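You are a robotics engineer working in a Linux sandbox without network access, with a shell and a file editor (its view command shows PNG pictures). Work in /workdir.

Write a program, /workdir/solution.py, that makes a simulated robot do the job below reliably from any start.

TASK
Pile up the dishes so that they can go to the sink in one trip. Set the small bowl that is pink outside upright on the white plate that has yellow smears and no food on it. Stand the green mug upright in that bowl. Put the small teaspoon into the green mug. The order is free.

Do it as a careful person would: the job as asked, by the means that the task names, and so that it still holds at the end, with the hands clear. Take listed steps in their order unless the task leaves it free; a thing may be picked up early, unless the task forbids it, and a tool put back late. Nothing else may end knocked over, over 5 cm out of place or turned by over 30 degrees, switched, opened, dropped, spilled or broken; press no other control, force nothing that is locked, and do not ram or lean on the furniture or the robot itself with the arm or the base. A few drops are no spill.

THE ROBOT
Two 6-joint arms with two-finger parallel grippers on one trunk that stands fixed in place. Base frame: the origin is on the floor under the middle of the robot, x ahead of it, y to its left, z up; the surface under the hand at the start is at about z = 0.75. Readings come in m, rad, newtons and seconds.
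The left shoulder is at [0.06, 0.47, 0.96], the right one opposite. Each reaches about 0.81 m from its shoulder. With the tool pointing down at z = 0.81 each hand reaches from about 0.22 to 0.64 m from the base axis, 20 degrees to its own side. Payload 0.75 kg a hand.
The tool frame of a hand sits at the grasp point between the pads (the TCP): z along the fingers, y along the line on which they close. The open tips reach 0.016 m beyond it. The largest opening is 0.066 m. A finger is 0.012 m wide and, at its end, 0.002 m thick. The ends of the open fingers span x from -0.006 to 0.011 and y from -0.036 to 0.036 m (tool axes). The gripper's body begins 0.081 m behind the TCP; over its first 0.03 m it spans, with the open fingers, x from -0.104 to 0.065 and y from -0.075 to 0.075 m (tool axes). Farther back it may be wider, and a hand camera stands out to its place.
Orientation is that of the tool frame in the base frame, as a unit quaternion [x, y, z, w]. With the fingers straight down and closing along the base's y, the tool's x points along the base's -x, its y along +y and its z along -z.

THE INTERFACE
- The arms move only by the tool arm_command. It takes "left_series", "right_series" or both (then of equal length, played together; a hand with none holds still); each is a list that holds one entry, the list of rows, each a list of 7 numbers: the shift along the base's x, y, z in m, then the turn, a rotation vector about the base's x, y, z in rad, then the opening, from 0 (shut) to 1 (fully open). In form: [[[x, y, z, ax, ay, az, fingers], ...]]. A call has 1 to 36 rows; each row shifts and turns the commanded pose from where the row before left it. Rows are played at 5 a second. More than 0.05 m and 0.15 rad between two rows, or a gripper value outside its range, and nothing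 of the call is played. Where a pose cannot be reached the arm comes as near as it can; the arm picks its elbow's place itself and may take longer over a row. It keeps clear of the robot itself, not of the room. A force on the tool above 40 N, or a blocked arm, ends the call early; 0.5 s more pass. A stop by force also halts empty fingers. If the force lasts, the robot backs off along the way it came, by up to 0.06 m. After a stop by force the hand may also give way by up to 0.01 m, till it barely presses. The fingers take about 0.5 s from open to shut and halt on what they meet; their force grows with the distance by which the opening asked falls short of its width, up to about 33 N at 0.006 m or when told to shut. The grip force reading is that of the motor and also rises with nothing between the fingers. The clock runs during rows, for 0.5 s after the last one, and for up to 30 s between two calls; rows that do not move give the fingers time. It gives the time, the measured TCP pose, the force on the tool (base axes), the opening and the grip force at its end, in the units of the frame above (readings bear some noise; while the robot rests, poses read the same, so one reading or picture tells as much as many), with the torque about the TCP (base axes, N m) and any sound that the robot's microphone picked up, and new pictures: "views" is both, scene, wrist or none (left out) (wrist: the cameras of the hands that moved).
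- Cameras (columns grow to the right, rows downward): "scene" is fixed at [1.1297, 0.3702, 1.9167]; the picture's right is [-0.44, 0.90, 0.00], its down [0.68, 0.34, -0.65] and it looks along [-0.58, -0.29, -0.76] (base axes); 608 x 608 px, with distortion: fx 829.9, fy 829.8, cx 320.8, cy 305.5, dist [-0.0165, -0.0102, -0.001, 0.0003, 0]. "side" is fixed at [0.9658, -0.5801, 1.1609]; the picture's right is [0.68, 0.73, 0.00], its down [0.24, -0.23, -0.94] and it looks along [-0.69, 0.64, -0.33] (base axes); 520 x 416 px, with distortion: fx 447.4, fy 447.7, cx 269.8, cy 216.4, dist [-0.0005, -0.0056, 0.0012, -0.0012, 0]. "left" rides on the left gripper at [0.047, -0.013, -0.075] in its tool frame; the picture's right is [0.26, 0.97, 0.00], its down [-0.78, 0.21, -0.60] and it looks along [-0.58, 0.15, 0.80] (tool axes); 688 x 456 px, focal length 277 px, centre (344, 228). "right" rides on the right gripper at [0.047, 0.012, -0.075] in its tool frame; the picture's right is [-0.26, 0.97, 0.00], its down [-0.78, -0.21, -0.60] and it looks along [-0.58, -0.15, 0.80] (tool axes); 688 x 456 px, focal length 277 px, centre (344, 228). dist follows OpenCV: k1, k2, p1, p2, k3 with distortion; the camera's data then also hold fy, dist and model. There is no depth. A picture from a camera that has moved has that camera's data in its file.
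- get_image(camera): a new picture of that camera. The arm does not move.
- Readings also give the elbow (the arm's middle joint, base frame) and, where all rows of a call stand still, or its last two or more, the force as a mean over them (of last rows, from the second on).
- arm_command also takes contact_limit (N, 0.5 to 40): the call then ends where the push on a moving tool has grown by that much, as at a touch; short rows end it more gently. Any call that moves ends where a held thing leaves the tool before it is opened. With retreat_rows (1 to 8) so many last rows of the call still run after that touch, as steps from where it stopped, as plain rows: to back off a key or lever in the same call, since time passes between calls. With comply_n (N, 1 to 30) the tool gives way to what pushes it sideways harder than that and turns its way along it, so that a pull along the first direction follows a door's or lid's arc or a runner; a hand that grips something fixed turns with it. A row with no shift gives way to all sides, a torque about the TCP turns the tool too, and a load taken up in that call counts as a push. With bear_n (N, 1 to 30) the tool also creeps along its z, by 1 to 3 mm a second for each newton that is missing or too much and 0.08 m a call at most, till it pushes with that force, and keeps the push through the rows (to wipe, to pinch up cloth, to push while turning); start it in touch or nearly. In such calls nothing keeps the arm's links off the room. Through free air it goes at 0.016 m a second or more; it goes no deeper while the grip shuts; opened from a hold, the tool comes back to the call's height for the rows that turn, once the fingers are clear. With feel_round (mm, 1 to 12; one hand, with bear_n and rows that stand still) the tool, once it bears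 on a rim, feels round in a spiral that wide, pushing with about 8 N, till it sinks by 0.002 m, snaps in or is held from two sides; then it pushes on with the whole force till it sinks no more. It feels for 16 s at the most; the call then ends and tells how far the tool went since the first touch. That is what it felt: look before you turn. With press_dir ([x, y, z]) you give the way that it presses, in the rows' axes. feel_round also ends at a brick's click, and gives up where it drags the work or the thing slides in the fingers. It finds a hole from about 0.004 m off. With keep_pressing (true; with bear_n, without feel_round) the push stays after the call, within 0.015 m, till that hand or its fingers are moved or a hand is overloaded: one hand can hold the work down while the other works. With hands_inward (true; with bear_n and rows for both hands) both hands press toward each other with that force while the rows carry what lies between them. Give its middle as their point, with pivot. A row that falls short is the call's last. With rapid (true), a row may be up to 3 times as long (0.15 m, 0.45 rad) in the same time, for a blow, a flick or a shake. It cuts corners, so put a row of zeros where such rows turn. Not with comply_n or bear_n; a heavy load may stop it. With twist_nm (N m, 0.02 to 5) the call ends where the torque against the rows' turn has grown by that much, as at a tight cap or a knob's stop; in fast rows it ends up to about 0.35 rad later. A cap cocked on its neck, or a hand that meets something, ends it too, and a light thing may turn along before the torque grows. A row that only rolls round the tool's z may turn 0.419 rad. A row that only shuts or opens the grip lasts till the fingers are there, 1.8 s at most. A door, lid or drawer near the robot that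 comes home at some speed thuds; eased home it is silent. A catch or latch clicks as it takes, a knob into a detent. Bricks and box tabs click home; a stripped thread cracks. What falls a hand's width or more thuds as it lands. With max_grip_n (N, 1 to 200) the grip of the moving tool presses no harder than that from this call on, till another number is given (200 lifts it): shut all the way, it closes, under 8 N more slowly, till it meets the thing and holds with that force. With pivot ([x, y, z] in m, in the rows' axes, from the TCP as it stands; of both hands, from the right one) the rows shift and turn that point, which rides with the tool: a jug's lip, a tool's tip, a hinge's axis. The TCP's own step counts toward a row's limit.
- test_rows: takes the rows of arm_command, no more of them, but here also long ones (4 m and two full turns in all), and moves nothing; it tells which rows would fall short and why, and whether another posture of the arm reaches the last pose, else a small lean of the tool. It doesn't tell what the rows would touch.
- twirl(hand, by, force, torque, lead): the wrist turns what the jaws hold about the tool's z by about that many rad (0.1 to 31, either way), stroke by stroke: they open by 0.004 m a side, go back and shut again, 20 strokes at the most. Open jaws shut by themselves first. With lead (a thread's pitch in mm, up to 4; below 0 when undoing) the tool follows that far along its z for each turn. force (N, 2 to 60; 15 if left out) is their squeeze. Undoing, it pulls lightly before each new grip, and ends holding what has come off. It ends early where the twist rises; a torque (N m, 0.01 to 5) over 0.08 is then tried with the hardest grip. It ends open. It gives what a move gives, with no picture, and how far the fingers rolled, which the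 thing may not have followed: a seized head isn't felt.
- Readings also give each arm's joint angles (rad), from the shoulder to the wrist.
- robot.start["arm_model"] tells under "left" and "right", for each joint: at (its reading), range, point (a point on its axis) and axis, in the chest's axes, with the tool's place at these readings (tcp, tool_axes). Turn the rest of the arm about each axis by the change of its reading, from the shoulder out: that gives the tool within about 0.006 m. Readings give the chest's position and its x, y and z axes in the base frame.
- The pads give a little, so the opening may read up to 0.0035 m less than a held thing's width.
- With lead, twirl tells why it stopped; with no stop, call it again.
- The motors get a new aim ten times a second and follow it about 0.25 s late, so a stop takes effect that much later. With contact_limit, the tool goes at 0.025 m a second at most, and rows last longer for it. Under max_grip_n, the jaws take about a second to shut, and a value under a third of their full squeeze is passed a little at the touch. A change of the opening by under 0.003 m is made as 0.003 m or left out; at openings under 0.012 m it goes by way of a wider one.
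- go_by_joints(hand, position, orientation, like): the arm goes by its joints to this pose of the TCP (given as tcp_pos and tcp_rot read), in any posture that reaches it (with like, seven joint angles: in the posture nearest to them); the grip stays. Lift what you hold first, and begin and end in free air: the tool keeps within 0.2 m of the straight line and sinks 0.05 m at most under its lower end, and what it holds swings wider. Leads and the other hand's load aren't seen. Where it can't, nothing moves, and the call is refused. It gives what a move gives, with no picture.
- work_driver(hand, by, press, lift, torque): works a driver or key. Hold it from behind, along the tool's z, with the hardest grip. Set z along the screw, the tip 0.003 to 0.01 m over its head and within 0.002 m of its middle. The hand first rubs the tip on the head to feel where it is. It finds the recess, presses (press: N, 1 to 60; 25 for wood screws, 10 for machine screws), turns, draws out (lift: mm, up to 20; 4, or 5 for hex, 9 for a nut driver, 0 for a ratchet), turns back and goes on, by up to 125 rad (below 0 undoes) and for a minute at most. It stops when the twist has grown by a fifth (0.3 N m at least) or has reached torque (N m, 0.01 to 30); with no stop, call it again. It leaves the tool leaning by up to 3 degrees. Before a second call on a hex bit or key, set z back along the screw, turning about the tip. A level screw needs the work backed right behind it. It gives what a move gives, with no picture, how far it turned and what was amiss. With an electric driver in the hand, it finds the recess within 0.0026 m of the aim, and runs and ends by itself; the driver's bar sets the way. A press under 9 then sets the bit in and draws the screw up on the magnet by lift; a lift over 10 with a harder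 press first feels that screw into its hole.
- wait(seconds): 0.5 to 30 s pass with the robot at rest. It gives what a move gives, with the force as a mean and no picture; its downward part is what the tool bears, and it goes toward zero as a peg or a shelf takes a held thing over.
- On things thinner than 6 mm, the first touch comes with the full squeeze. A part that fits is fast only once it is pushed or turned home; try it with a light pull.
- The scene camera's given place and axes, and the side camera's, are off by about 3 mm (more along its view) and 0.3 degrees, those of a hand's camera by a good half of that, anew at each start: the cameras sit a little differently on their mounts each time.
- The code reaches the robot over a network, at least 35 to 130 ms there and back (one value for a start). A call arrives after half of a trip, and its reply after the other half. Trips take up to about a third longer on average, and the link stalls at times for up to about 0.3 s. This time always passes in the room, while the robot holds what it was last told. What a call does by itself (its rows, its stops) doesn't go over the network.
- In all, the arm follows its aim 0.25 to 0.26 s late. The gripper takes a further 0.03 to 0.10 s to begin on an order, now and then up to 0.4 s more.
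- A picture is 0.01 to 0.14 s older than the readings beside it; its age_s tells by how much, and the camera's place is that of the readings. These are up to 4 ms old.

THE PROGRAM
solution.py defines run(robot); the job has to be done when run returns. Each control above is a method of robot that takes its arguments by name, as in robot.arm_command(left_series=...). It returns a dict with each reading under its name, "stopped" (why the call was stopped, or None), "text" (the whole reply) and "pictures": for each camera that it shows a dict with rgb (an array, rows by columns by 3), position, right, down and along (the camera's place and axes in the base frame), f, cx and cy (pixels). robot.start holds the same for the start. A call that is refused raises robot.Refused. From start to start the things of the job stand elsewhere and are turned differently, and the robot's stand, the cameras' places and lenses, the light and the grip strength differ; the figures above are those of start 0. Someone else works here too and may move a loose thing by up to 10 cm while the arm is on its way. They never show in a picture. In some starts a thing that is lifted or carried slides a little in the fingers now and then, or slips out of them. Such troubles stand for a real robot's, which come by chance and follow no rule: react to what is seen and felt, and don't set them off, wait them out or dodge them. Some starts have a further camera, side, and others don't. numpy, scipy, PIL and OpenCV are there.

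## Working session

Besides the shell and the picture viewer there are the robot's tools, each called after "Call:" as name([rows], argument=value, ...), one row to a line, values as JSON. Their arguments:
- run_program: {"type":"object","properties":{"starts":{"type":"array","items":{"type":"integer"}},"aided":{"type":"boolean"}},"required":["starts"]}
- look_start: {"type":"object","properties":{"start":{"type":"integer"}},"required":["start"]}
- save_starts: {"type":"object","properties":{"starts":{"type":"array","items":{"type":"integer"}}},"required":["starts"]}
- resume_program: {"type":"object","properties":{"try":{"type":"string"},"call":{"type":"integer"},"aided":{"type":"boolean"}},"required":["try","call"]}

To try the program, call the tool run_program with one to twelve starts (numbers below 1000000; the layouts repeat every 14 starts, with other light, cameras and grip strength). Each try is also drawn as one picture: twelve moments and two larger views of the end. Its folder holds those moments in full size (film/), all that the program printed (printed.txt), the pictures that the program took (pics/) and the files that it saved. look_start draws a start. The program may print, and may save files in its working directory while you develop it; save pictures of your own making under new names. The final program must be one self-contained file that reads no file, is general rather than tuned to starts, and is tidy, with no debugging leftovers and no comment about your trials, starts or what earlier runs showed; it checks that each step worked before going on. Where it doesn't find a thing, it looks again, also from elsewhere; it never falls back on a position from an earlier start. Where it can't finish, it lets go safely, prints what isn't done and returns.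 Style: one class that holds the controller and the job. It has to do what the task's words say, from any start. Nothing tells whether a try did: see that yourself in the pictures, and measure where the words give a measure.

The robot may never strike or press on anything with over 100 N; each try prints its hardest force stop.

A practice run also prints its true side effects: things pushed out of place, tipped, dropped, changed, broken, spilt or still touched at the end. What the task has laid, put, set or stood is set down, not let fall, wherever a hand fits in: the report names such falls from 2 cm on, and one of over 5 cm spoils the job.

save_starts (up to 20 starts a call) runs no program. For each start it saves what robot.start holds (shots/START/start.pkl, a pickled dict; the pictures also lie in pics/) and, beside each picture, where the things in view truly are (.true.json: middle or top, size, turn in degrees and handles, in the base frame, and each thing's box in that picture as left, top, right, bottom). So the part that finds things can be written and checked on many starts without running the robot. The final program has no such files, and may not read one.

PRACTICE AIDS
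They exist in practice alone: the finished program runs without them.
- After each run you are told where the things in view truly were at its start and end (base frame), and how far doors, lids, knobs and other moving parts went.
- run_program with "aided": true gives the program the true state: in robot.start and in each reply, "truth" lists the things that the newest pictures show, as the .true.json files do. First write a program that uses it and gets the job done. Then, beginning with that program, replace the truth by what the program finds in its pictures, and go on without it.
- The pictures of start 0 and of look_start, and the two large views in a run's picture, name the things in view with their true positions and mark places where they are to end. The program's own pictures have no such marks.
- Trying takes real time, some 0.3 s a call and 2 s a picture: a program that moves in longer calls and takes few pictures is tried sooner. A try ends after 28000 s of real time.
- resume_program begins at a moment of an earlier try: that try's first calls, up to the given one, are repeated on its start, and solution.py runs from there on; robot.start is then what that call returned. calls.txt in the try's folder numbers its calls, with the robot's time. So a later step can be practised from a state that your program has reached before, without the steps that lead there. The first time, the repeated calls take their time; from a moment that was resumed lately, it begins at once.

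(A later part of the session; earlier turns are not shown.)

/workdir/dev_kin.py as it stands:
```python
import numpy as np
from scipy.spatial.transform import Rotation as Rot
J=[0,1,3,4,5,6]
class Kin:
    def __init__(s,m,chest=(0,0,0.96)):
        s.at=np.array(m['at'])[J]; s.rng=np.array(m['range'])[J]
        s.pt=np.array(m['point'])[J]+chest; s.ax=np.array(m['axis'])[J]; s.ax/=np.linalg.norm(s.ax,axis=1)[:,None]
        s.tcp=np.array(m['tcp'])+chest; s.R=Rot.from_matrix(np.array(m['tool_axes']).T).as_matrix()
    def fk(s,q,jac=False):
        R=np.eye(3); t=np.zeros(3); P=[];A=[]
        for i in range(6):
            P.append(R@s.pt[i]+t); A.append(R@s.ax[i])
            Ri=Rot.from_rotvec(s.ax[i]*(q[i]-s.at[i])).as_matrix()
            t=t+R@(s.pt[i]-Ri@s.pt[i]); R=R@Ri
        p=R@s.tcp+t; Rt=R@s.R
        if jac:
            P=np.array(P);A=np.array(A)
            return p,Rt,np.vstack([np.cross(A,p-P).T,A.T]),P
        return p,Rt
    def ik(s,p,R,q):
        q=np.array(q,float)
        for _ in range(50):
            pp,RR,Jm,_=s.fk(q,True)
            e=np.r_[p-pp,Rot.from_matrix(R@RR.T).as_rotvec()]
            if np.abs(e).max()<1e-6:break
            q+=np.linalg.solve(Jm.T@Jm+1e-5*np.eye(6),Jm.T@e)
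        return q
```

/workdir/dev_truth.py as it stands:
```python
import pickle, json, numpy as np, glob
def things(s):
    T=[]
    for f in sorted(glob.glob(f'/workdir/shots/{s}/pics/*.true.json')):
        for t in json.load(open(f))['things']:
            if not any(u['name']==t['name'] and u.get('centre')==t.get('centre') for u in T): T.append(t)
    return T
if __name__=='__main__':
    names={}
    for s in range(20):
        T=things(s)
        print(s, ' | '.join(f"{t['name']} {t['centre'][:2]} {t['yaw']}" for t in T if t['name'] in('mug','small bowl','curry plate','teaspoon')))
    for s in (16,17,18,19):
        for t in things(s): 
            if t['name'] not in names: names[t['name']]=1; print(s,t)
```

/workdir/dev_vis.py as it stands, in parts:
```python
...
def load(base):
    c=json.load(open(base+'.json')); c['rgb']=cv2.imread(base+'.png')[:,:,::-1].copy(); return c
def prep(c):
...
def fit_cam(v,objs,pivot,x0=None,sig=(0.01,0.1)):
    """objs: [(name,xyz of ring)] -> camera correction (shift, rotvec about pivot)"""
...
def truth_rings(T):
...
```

Call:
run_program(starts=[1,3,17])

```text
start 1: the program ran to its end; ended at 95 s after 52 calls; force stops 0; side effects: none; picture: runs/003_start1/film.png
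truly, at the start (base frame, m): small bowl middle [0.316, 0.138, 0.781], turned -136.0 degrees; curry plate middle [0.348, -0.159, 0.764], turned -64.0 degrees; mug middle [0.606, -0.073, 0.797], turned -130.0 degrees; teaspoon middle [0.613, -0.237, 0.757], turned -27.0 degrees; tumbler middle [0.53, 0.295, 0.796], turned -90.0 degrees; toothpick holder middle [0.279, -0.361, 0.764], turned -46.0 degrees; bread crumb middle [0.61, 0.15, 0.752], turned -90.0 degrees; bread crumb middle [0.617, 0.161, 0.752], turned 10.0 degrees; holder cap middle [0.255, -0.384, 0.764], turned -49.0 degrees; mug middle [0.665, 0.275, 0.797], turned 110.0 degrees
truly, at the end (base frame, m): small bowl middle [0.316, 0.138, 0.781], turned -136.0 degrees; curry plate middle [0.348, -0.159, 0.764], turned -64.0 degrees; mug middle [0.606, -0.073, 0.797], turned -130.0 degrees; teaspoon middle [0.613, -0.237, 0.757], turned -27.0 degrees; toothpick holder middle [0.279, -0.361, 0.764], turned -46.0 degrees; holder cap middle [0.255, -0.384, 0.764], turned -49.0 degrees; jug lid middle [0.482, -0.602, 0.97], turned 28.0 degrees; tumbler middle [0.53, 0.295, 0.796], turned -90.0 degrees; water jug middle [0.46, -0.614, 0.859], turned 28.0 degrees; mug middle [0.665, 0.275, 0.797], turned 110.0 degrees; chicken scrap middle [0.63, -0.432, 0.765], turned -117.0 degrees
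r [0.84 0.03 1.74 0.   1.37 0.06] fric [ 3. 16. 10.  3.  4.  1.] [ 3. 20.  5.  6.  6.  5.] bias [-4.  3. -1.  6. 17. -8.] [-5.  8. -6.  6. 17. -8.]
gbj [-0.  8. 10.  2.  6.  1.]
r [ 0.8   0.45  1.22 -0.    1.3   0.01] fric [ 2. 22.  5.  3.  6.  4.] [ 2. 21.  4.  1.  5.  4.] bias [ 1. 24. 10. -1.  1.  3.] [-2. 22.  9.  1. -3. -1.]
r [ 0.71  0.61  1.1  -0.01  0.74  0.02] fric [ 3. 17. 14.  2.  3.  4.] [ 2. 23.  2.  6.  8. -1.] bias [ 0. 32. -0.  2.  9. -1.] [-2. 29.  8.  3.  4. -3.]
r [ 0.84  0.09  1.87 -0.03  0.83 -1.5 ] fric [ 3. 16.  7.  0.  7.  2.] [ 4. 16. 10.  2.  6.  2.] bias [-2. 20.  3.  2.  4. -1.] [ 1. 21.  3. -3.  5.  4.]
r [ 0.62 -0.21  1.84  0.    1.52  0.09] fric [ 4. 16.  9.  1.  4.  5.] [ 0. 15.  6.  3.  8.  2.] bias [-2. 14.  5.  1.  0. -3.] [ 1. 14.  5. -0. -1.  1.]
l [ 0.84  0.03  1.74 -0.    1.37  0.06] fric [ 1. 18.  6.  1.  6.  0.] [ 3. 20.  6.  4.  4.  4.] bias [ -4.   7. -13.   8.  27.  -7.] [ -3.   5. -10.   6.  21.  -5.]
gbj [-0.  3.  3.  2. -1. -2.]
l [ 0.8   0.45  1.22 -0.    1.3   0.01] fric [ 4. 22.  3.  4. 10.  8.] [ 3. 19.  8.  2.  7.  5.] bias [ 1. 29. -2. -2.  6.  1.] [ 1. 28.  2. -0.  3. -0.]
l [ 0.71  0.61  1.1  -0.01  0.74  0.02] fric [ 3. 24.  7.  2.  3.  4.] [ 0. 24.  6.  7.  5. -3.] bias [ 0. 25. 12.  3.  2. -4.] [-0. 27. 12.  2. -2. -1.]
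l [ 0.84  0.09  1.87 -0.03  0.83  1.64] fric [ 4. 15.  7.  1.  8.  5.] [ 2. 17. 10.  2.  4.  1.] bias [ 0. 19.  6. -1.  1.  4.] [ 2. 18.  7. -1.  1.  4.]
l [ 0.62 -0.21  1.84  0.    1.52  0.09] fric [ 8. 10. 15.  2.  0.  8.] [ 1. 13.  8.  2.  5.  2.] bias [ 1. 11.  8. -1.  2.  3.] [ 2. 11.  7. -1.  1.  3.]

start 3: the program ran to its end; ended at 96 s after 52 calls; force stops 0; side effects: none; picture: runs/003_start3/film.png
truly, at the start (base frame, m): small bowl middle [0.277, 0.179, 0.781], turned -153.0 degrees; curry plate middle [0.366, -0.136, 0.764], turned 12.0 degrees; mug middle [0.504, 0.168, 0.797], turned 166.0 degrees; teaspoon middle [0.636, -0.207, 0.757], turned -174.0 degrees; toothpick holder middle [0.279, -0.311, 0.764], turned -46.0 degrees; holder cap middle [0.254, -0.334, 0.764], turned -49.0 degrees; tumbler middle [0.53, 0.345, 0.796], turned -90.0 degrees; bread crumb middle [0.61, 0.2, 0.752], turned -90.0 degrees
truly, at the end (base frame, m): small bowl middle [0.277, 0.179, 0.781], turned -153.0 degrees; curry plate middle [0.366, -0.136, 0.764], turned 12.0 degrees; mug middle [0.504, 0.168, 0.797], turned 166.0 degrees; teaspoon middle [0.636, -0.207, 0.757], turned -174.0 degrees; jug lid middle [0.482, -0.552, 0.97], turned 28.0 degrees; toothpick holder middle [0.279, -0.311, 0.764], turned -46.0 degrees; holder cap middle [0.254, -0.334, 0.764], turned -49.0 degrees; tumbler middle [0.53, 0.345, 0.796], turned -90.0 degrees; water jug middle [0.46, -0.564, 0.859], turned 28.0 degrees; bread crumb middle [0.61, 0.2, 0.752], turned -90.0 degrees; mug middle [0.665, 0.325, 0.797], turned 110.0 degrees; chicken scrap middle [0.63, -0.382, 0.765], turned -117.0 degrees
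r [ 0.84  0.03  1.74 -0.    1.38  0.06] fric [ 4. 18.  7.  2.  8.  2.] [ 2. 18.  5.  4.  7.  2.] bias [ -3.  10. -16.   5.  24.  -6.] [  2.   7. -12.   3.  24.  -1.]
gbj [-3.  5. -4.  2.  9. -6.]
r [ 0.8   0.45  1.22 -0.    1.3   0.01] fric [ 1. 23.  8.  6.  3.  1.] [ 3. 21.  5.  3. 10.  6.] bias [-2. 28.  1. -0.  5. -3.] [ 1. 25.  7. -1. -1. -0.]
r [ 0.71  0.61  1.1  -0.01  0.74  0.02] fric [ 3. 19. 13.  6.  5.  1.] [ 1. 23.  8.  6.  8. -3.] bias [-2. 29.  6.  2.  3. -2.] [ 1. 28.  8. -2.  4.  1.]
r [ 0.84  0.09  1.87 -0.03  0.83 -1.5 ] fric [ 4. 20.  5.  5.  9. -1.] [-1. 15. 11.  6.  5. -3.] bias [ 5. 15.  8. -7.  2.  9.] [ 3. 20.  3. -2.  5.  2.]
r [ 0.62 -0.21  1.84 -0.    1.52  0.09] fric [ 3. 12. 14.  3.  3.  3.] [ 6. 15.  8.  2.  5.  4.] bias [-1. 13.  9.  0.  1. -1.] [ 2. 12.  8. -3.  0.  2.]
l [0.84 0.03 1.74 0.   1.37 0.06] fric [ 4. 18. 12.  2.  2.  3.] [ 4. 21.  4.  5.  7.  6.] bias [-3.  6. -4.  4. 18. -3.] [-2.  6. -1.  5. 15. -4.]
gbj [-0.  5.  6.  1.  8.  1.]
l [ 0.8   0.45  1.22 -0.    1.3   0.01] fric [ 5. 20. 10.  0.  5.  7.] [ 4. 19.  8.  3.  2.  2.] bias [ 0. 29.  1.  0.  2. -2.] [-2. 28. -2. -1.  4.  1.]
l [ 0.71  0.61  1.1  -0.01  0.74  0.02] fric [ 2. 25.  9.  6.  4.  3.] [ 0. 22. 13.  7.  1. -2.] bias [ 3. 30.  3.  2.  8. -0.] [-0. 29.  4.  2.  6. -5.]
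l [ 0.84  0.09  1.87 -0.03  0.83  1.64] fric [ 3. 16.  8.  6.  5.  0.] [ 2. 19.  7.  3.  8.  4.] bias [ 2. 18. 10.  4. -2.  4.] [ 0. 18.  7.  2.  0. -4.]
l [ 0.62 -0.21  1.84  0.    1.52  0.09] fric [ 2. 13. 12.  4.  6.  4.] [-1. 12.  6.  4. 10.  3.] bias [ 1. 16.  4. -2.  0.  0.] [-2. 15.  4. -1.  2. -1.]

start 17: the program ran to its end; ended at 94 s after 52 calls; force stops 0; side effects: none; picture: runs/003_start17/film.png
truly, at the start (base frame, m): small bowl middle [0.277, 0.179, 0.781], turned -153.0 degrees; curry plate middle [0.366, -0.136, 0.764], turned 12.0 degrees; mug middle [0.504, 0.168, 0.797], turned 166.0 degrees; teaspoon middle [0.636, -0.207, 0.757], turned -174.0 degrees; tumbler middle [0.53, 0.345, 0.796], turned -90.0 degrees; bread crumb middle [0.61, 0.2, 0.752], turned -90.0 degrees; toothpick holder middle [0.279, -0.311, 0.764], turned -46.0 degrees; holder cap middle [0.254, -0.334, 0.764], turned -49.0 degrees; mug middle [0.665, 0.325, 0.797], turned 110.0 degrees
truly, at the end (base frame, m): small bowl middle [0.277, 0.179, 0.781], turned -153.0 degrees; curry plate middle [0.366, -0.136, 0.764], turned 12.0 degrees; mug middle [0.504, 0.168, 0.797], turned 166.0 degrees; teaspoon middle [0.636, -0.207, 0.757], turned -174.0 degrees; jug lid middle [0.482, -0.552, 0.97], turned 28.0 degrees; toothpick holder middle [0.279, -0.311, 0.764], turned -46.0 degrees; holder cap middle [0.254, -0.334, 0.764], turned -49.0 degrees; tumbler middle [0.53, 0.345, 0.796], turned -90.0 degrees; water jug middle [0.46, -0.564, 0.859], turned 28.0 degrees; bread crumb middle [0.61, 0.2, 0.752], turned -90.0 degrees; chicken scrap middle [0.63, -0.382, 0.765], turned -117.0 degrees; mug middle [0.665, 0.325, 0.797], turned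 110.0 degrees
r [ 0.84  0.03  1.74 -0.    1.37  0.06] fric [ 2. 16. 11.  2.  4.  2.] [ 4. 21.  3.  4.  9.  2.] bias [-6.  4. -8. 11. 24. -9.] [-6.  1. -2.  8. 19. -8.]
gbj [-3.  5. -1.  1.  8.  1.]
r [ 0.8   0.45  1.22 -0.    1.3   0.01] fric [ 4. 21. 11.  1.  1. -1.] [ 5. 23.  7.  2.  5.  2.] bias [-1. 25.  8.  2. -3. -1.] [-1. 29.  1. -1.  5. -1.]
r [ 0.71  0.61  1.1  -0.01  0.74  0.02] fric [ 1. 25.  6.  5.  3. -1.] [ 2. 26.  1.  7.  6. -4.] bias [-0. 30.  1. -1.  7.  2.] [-0. 28.  9.  0.  4.  1.]
r [ 0.84  0.09  1.87 -0.03  0.83 -1.5 ] fric [ 6. 20.  7.  4.  5.  1.] [ 5. 19.  8. -1.  6.  9.] bias [ 3. 21.  6. -3.  2.  5.] [ 3. 18.  8. -5. -0.  7.]
r [ 0.62 -0.21  1.84  0.    1.52  0.09] fric [ 4. 13. 12.  4.  4.  5.] [ 2. 11. 11.  2.  4.  0.] bias [ 1. 14.  5. -2.  3.  4.] [-1. 11.  9.  1. -0. -2.]
l [ 0.84  0.03  1.74 -0.    1.38  0.06] fric [-1. 17.  7.  4.  6. -1.] [ 2. 17.  9.  7.  4.  4.] bias [-4.  8. -5.  4. 17. -6.] [-2.  8. -6.  6. 15. -5.]
gbj [ 2.  5. -2.  4.  7. -1.]
l [ 0.8   0.45  1.22 -0.    1.3   0.01] fric [ 2. 20.  6.  4.  4.  6.] [ 2. 19.  8.  4.  6.  5.] bias [-1. 24.  8. -1.  0. -1.] [-0. 27.  5. -2. -1. -0.]
l [ 0.71  0.61  1.1  -0.01  0.74  0.02] fric [ 2. 27.  1.  4.  8.  3.] [ 3. 21.  8.  2.  4.  3.] bias [-1. 29.  4.  2.  5.  0.] [ 1. 31.  5. -2.  3.  5.]
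l [ 0.84  0.09  1.87 -0.03  0.83  1.64] fric [ 4. 19. 10.  1.  1.  6.] [ 4. 17.  7.  2.  8.  4.] bias [ 1. 16. 10.  1. -1.  1.] [ 1. 20.  5.  1.  2.  3.]
l [ 0.62 -0.21  1.84  0.    1.52  0.09] fric [ 3. 16.  8.  2.  7.  3.] [ 6. 15.  6.  2.  7.  9.] bias [-3. 13.  8.  0. -0. -0.] [-1. 12.  5.  1.  5.  0.]
```

```bash
cd /workdir; cat > dev_t2.py <<'EOF'
from dev_vis import *
from dev_truth import things
from dev_kin import *
import warnings; warnings.simplefilter('ignore')
for s,run in((0,'002_start0'),(1,'003_start1'),(3,'003_start3'),(17,'003_start17')):
    log=pickle.load(open(f'runs/{run}/log.pkl','rb')); d=pickle.load(open(f'shots/{s}/start.pkl','rb'))
    objs=truth_rings(things(s))
    for h in('right','left'):
        K=Kin(d['arm_model'][h]); D=[]
        for r in [d]+[l[3] for l in log]:
            if h in r['pictures']:
                v=prep(r['pictures'][h]); tcp=np.array(r[h+'_tcp_pos'])
                x,(R,pp),sd,n,med=fit_cam(v,objs,tcp)
                if n<90: continue
                q=np.array(r[h+'_joint angles'])[J]; D.append((q,x,sd,K.fk(q,True)[2],tcp,n))
        if len(D)<3: continue
        A=np.vstack([Jm[3:]/sd[3:,None] for q,x,sd,Jm,_,_ in D]); B=np.concatenate([x[3:]/sd[3:] for q,x,sd,Jm,_,_ in D])
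        dl=np.linalg.solve(A.T@A+np.eye(6)/0.04**2,A.T@B)
        print(s,h,'offsets',np.round(np.degrees(dl),1))
        for q,x,sd,Jm,tcp,n in D: print('   ',np.round(tcp,2),'shift',np.round(x[:3]*1000,1),'rot',np.round(np.degrees(x[3:]),1),'res',np.round(np.degrees(x[3:]-Jm[3:]@dl),1),'sd',np.round(sd[:3]*1000,1),np.round(np.degrees(sd[3:]),1),n)
EOF
python3 dev_t2.py
```

```text
0 right offsets [ 2.4 -0.  -0.  -2.  -0.9 -0.1]
    [ 0.27 -0.1   1.06] shift [2.  4.6 1.1] rot [-0.3 -2.   2.4] res [-0.2  0.2 -0. ] sd [4.9 2.3 1.7] [0.4 0.9 0.3] 169
    [ 0.28 -0.15  0.99] shift [1.2 3.5 0.4] rot [-0.5 -2.4  2.5] res [-0.2 -0.2 -0.4] sd [2.5 1.2 1.3] [0.3 0.5 0.3] 198
    [ 0.28 -0.12  0.91] shift [1.6 3.  1. ] rot [-0.3 -1.9  3.4] res [-0.1  0.2  0.1] sd [1.2 0.6 0.9] [0.2 0.3 0.2] 192
    [ 0.28 -0.12  0.91] shift [ 1.2  2.8 -0.2] rot [ 0.  -2.   3.4] res [0.2 0.1 0. ] sd [1.  0.7 0.8] [0.3 0.3 0.2] 169
    [ 0.3  -0.05  0.98] shift [ 3.3  3.2 -0.2] rot [ 0.3 -2.   2.6] res [ 0.5  0.3 -0.1] sd [2.1 1.3 0.6] [0.3 0.5 0.2] 176
    [ 0.3  -0.05  0.97] shift [1.1 2.1 0.5] rot [ 0.5 -1.8  3.1] res [0.6 0.4 0.3] sd [4.9 6.8 0.8] [1.8 1.2 0.9] 111
    [ 0.4  -0.05  0.96] shift [1.6 2.4 1.9] rot [-0.7 -1.9  3.2] res [-0.3  0.2  0.3] sd [3.6 1.7 1.7] [0.5 1.2 0.5] 97
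    [ 0.48 -0.    0.93] shift [-2.3  3.6 -0.8] rot [-0.5 -3.6  3.1] res [ 0.1 -1.4  0.2] sd [1.2 0.6 1.1] [0.5 0.9 0.2] 122
    [ 0.28 -0.15  0.99] shift [ 1.7  3.2 -0.6] rot [-0.4 -2.5  2.7] res [-0.1 -0.3 -0.3] sd [2.4 1.1 1.3] [0.3 0.5 0.3] 201
1 right offsets [ 2.5  0.6  0.6 -2.2  0.1 -2. ]
    [ 0.31 -0.17  1.1 ] shift [ 3.2  1.2 -5.3] rot [-3.3 -1.9  4.9] res [-1.  -1.1  0.7] sd [2.5 2.9 1.4] [0.5 0.4 0.2] 194
    [ 0.3  -0.2   0.99] shift [-0.3  0.8 -5. ] rot [-2.5 -1.1  0.3] res [-0.2 -0.4 -4.7] sd [3.1 3.4 2. ] [0.8 0.7 0.6] 121
    [ 0.3  -0.3   1.04] shift [-4.9  0.6 -3.6] rot [-2.8  0.2  0.4] res [-0.3  0.3 -4.4] sd [3.8 3.7 3.1] [0.8 0.7 0.7] 102
1 left offsets [ 0.7 -0.4 -0.4 -3.5 -0.8  1.2]
    [0.33 0.12 1.03] shift [ 2.1 -5.1 -2.8] rot [ 0.7 -3.7  0.6] res [-0.2  0.1  0. ] sd [4.4 2.1 1.7] [0.5 1.1 0.2] 96
    [0.3  0.2  0.99] shift [ 1.2 -3.8 -2.6] rot [ 1.2 -3.7 -0.2] res [ 0.1 -0.  -0. ] sd [0.9 0.8 2.2] [0.3 0.3 0.2] 140
    [0.34 0.15 0.93] shift [ 1.8 -3.9 -2.6] rot [-0.8 -2.4 -1.7] res [-1.4  0.8 -0.6] sd [3.  4.1 1. ] [1.8 1.2 0.5] 114
    [0.3  0.3  1.04] shift [ 2.2 -0.6 -3.4] rot [ 1.9 -3.5  0.3] res [-0.  -0.   0.1] sd [2.7 2.  4.3] [0.5 0.5 0.3] 113
3 right offsets [-1.2 -1.5 -1.5  2.   2.3  1.9]
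    [ 0.34 -0.11  1.03] shift [-0.1 -0.   1.1] rot [ 0.9  0.4 -0. ] res [-0.9 -0.7  3. ] sd [6.2 6.4 2. ] [1.3 1.3 5.5] 120
    [ 0.3  -0.2   0.99] shift [ 5.2 -3.5 -0.7] rot [ 1.1 -0.3  0.3] res [-0.7 -1.2  3.8] sd [2.8 2.1 2.1] [0.5 0.7 0.4] 127
    [ 0.34 -0.15  0.93] shift [-0.8  7.3  0.8] rot [ 2.2  1.4 -5.3] res [ 0.1  0.1 -1.4] sd [1.2 0.9 0.9] [0.2 0.3 0.3] 136
    [ 0.3  -0.3   1.04] shift [ 4.5  2.8 -0.2] rot [ 0.5 -0.6 -3.6] res [-1.4 -1.1 -0.4] sd [7.7 4.  3.6] [1.  0.9 2.7] 93
3 left offsets [-0.5  0.3  0.3 -0.7 -0.7 -4.6]
    [0.31 0.17 1.08] shift [ 1.5 -0.5  0.4] rot [ 0.5 -0.4 -4.8] res [ 0.1  0.2 -0.8] sd [3.9 1.9 1.9] [0.3 0.7 0.2] 155
    [0.3  0.2  0.99] shift [ 1.7  1.1 -4. ] rot [ 0.2  0.7 -3.3] res [0.1 1.1 0.9] sd [2.5 1.  1.5] [0.3 0.7 0.2] 111
    [0.34 0.15 0.93] shift [-2.   0.6 -5.1] rot [ 1.8 -2.  -5.1] res [ 0.5 -0.5 -0.9] sd [0.9 2.6 0.8] [1.3 0.3 0.4] 113
17 right offsets [-1.8 -1.9 -1.9  2.5  3.4  0.4]
    [ 0.27 -0.1   1.1 ] shift [-2.8 -2.9  3.9] rot [0.6 0.5 1.9] res [-1.  -1.4  3.5] sd [5.3 4.8 2.8] [0.7 1.  0.7] 126
    [ 0.3  -0.2   0.99] shift [ 2.4 -0.5  1.1] rot [ 1.4 -0.1 -1.2] res [-0.5 -1.7  1.5] sd [2.6 1.6 2.2] [0.4 0.7 0.3] 135
    [ 0.34 -0.15  0.93] shift [-2.3  4.4  2.2] rot [ 1.9  1.7 -5.3] res [ 0.   0.2 -1.9] sd [1.2 0.8 0.9] [0.2 0.3 0.3] 136
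    [ 0.3  -0.3   1.04] shift [5.  1.8 0.2] rot [ 1.1 -1.  -2.3] res [-1.2 -2.1  0.2] sd [3.9 3.  3.1] [0.8 0.8 0.7] 98
17 left offsets [-3.6  0.8  0.8  0.8 -1.9 -7.5]
    [0.36 0.22 1.06] shift [-1.8 -1.   1.3] rot [ 0.6 -0.5 -4.6] res [ 1.5 -0.9 -0.7] sd [3.3 1.4 2.1] [0.3 0.8 0.1] 153
    [0.3  0.2  0.99] shift [ 2.1  0.3 -4. ] rot [ 0.6  1.2 -2. ] res [1.6 0.6 1.7] sd [2.3 1.  1.1] [0.3 0.7 0.3] 137
    [0.34 0.15 0.93] shift [-1.9 -1.3 -4.4] rot [ 1.7 -1.9 -4.9] res [ 0.9 -0.7 -1.7] sd [0.8 2.3 0.8] [1.2 0.3 0.3] 121
    [0.3  0.3  1.04] shift [-2.2 -1.4 -2.7] rot [-3.4  1.7 -1.6] res [-2.2  1.3  2.2] sd [3.4 1.8 2.6] [0.3 0.7 0.3] 111
```

Call:
save_starts(starts=[20,21,22,23,24,25,26,27,28,29,30,31,32,33,34,35,36,37,38,39])

```text
shots/20: start.pkl, pics/000_scene.true.json, pics/000_right.true.json, pics/000_left.true.json, pics/000_side.true.json
shots/21: start.pkl, pics/000_scene.true.json, pics/000_right.true.json, pics/000_left.true.json, pics/000_side.true.json
shots/22: start.pkl, pics/000_scene.true.json, pics/000_right.true.json, pics/000_left.true.json, pics/000_side.true.json
shots/23: start.pkl, pics/000_scene.true.json, pics/000_right.true.json, pics/000_left.true.json, pics/000_side.true.json
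shots/24: start.pkl, pics/000_scene.true.json, pics/000_right.true.json, pics/000_left.true.json, pics/000_side.true.json
shots/25: start.pkl, pics/000_scene.true.json, pics/000_right.true.json, pics/000_left.true.json, pics/000_side.true.json
shots/26: start.pkl, pics/000_scene.true.json, pics/000_right.true.json, pics/000_left.true.json, pics/000_side.true.json
shots/27: start.pkl, pics/000_scene.true.json, pics/000_right.true.json, pics/000_left.true.json, pics/000_side.true.json
shots/28: start.pkl, pics/000_scene.true.json, pics/000_right.true.json, pics/000_left.true.json, pics/000_side.true.json
shots/29: start.pkl, pics/000_scene.true.json, pics/000_right.true.json, pics/000_left.true.json, pics/000_side.true.json
shots/30: start.pkl, pics/000_scene.true.json, pics/000_right.true.json, pics/000_left.true.json, pics/000_side.true.json
shots/31: start.pkl, pics/000_scene.true.json, pics/000_right.true.json, pics/000_left.true.json, pics/000_side.true.json
shots/32: start.pkl, pics/000_scene.true.json, pics/000_right.true.json, pics/000_left.true.json, pics/000_side.true.json
shots/33: start.pkl, pics/000_scene.true.json, pics/000_right.true.json, pics/000_left.true.json, pics/000_side.true.json
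shots/34: start.pkl, pics/000_scene.true.json, pics/000_right.true.json, pics/000_left.true.json, pics/000_side.true.json
shots/35: start.pkl, pics/000_scene.true.json, pics/000_right.true.json, pics/000_left.true.json, pics/000_side.true.json
shots/36: start.pkl, pics/000_scene.true.json, pics/000_right.true.json, pics/000_left.true.json, pics/000_side.true.json
shots/37: start.pkl, pics/000_scene.true.json, pics/000_right.true.json, pics/000_left.true.json, pics/000_side.true.json
shots/38: start.pkl, pics/000_scene.true.json, pics/000_right.true.json, pics/000_left.true.json, pics/000_side.true.json
shots/39: start.pkl, pics/000_scene.true.json, pics/000_right.true.json, pics/000_left.true.json, pics/000_side.true.json
```

Call:
save_starts(starts=[40,41,42,43,44,45,46,47,48,49,50,51,52,53,54,55,56,57,58,59])

```text
shots/40: start.pkl, pics/000_scene.true.json, pics/000_right.true.json, pics/000_left.true.json, pics/000_side.true.json
shots/41: start.pkl, pics/000_scene.true.json, pics/000_right.true.json, pics/000_left.true.json, pics/000_side.true.json
shots/42: start.pkl, pics/000_scene.true.json, pics/000_right.true.json, pics/000_left.true.json, pics/000_side.true.json
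shots/43: start.pkl, pics/000_scene.true.json, pics/000_right.true.json, pics/000_left.true.json, pics/000_side.true.json
shots/44: start.pkl, pics/000_scene.true.json, pics/000_right.true.json, pics/000_left.true.json, pics/000_side.true.json
shots/45: start.pkl, pics/000_scene.true.json, pics/000_right.true.json, pics/000_left.true.json, pics/000_side.true.json
shots/46: start.pkl, pics/000_scene.true.json, pics/000_right.true.json, pics/000_left.true.json, pics/000_side.true.json
shots/47: start.pkl, pics/000_scene.true.json, pics/000_right.true.json, pics/000_left.true.json, pics/000_side.true.json
shots/48: start.pkl, pics/000_scene.true.json, pics/000_right.true.json, pics/000_left.true.json, pics/000_side.true.json
shots/49: start.pkl, pics/000_scene.true.json, pics/000_right.true.json, pics/000_left.true.json, pics/000_side.true.json
shots/50: start.pkl, pics/000_scene.true.json, pics/000_right.true.json, pics/000_left.true.json, pics/000_side.true.json
shots/51: start.pkl, pics/000_scene.true.json, pics/000_right.true.json, pics/000_left.true.json, pics/000_side.true.json
shots/52: start.pkl, pics/000_scene.true.json, pics/000_right.true.json, pics/000_left.true.json, pics/000_side.true.json
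shots/53: start.pkl, pics/000_scene.true.json, pics/000_right.true.json, pics/000_left.true.json, pics/000_side.true.json
shots/54: start.pkl, pics/000_scene.true.json, pics/000_right.true.json, pics/000_left.true.json, pics/000_side.true.json
shots/55: start.pkl, pics/000_scene.true.json, pics/000_right.true.json, pics/000_left.true.json, pics/000_side.true.json
shots/56: start.pkl, pics/000_scene.true.json, pics/000_right.true.json, pics/000_left.true.json, pics/000_side.true.json
shots/57: start.pkl, pics/000_scene.true.json, pics/000_right.true.json, pics/000_left.true.json, pics/000_side.true.json
shots/58: start.pkl, pics/000_scene.true.json, pics/000_right.true.json, pics/000_left.true.json, pics/000_side.true.json
shots/59: start.pkl, pics/000_scene.true.json, pics/000_right.true.json, pics/000_left.true.json, pics/000_side.true.json
```

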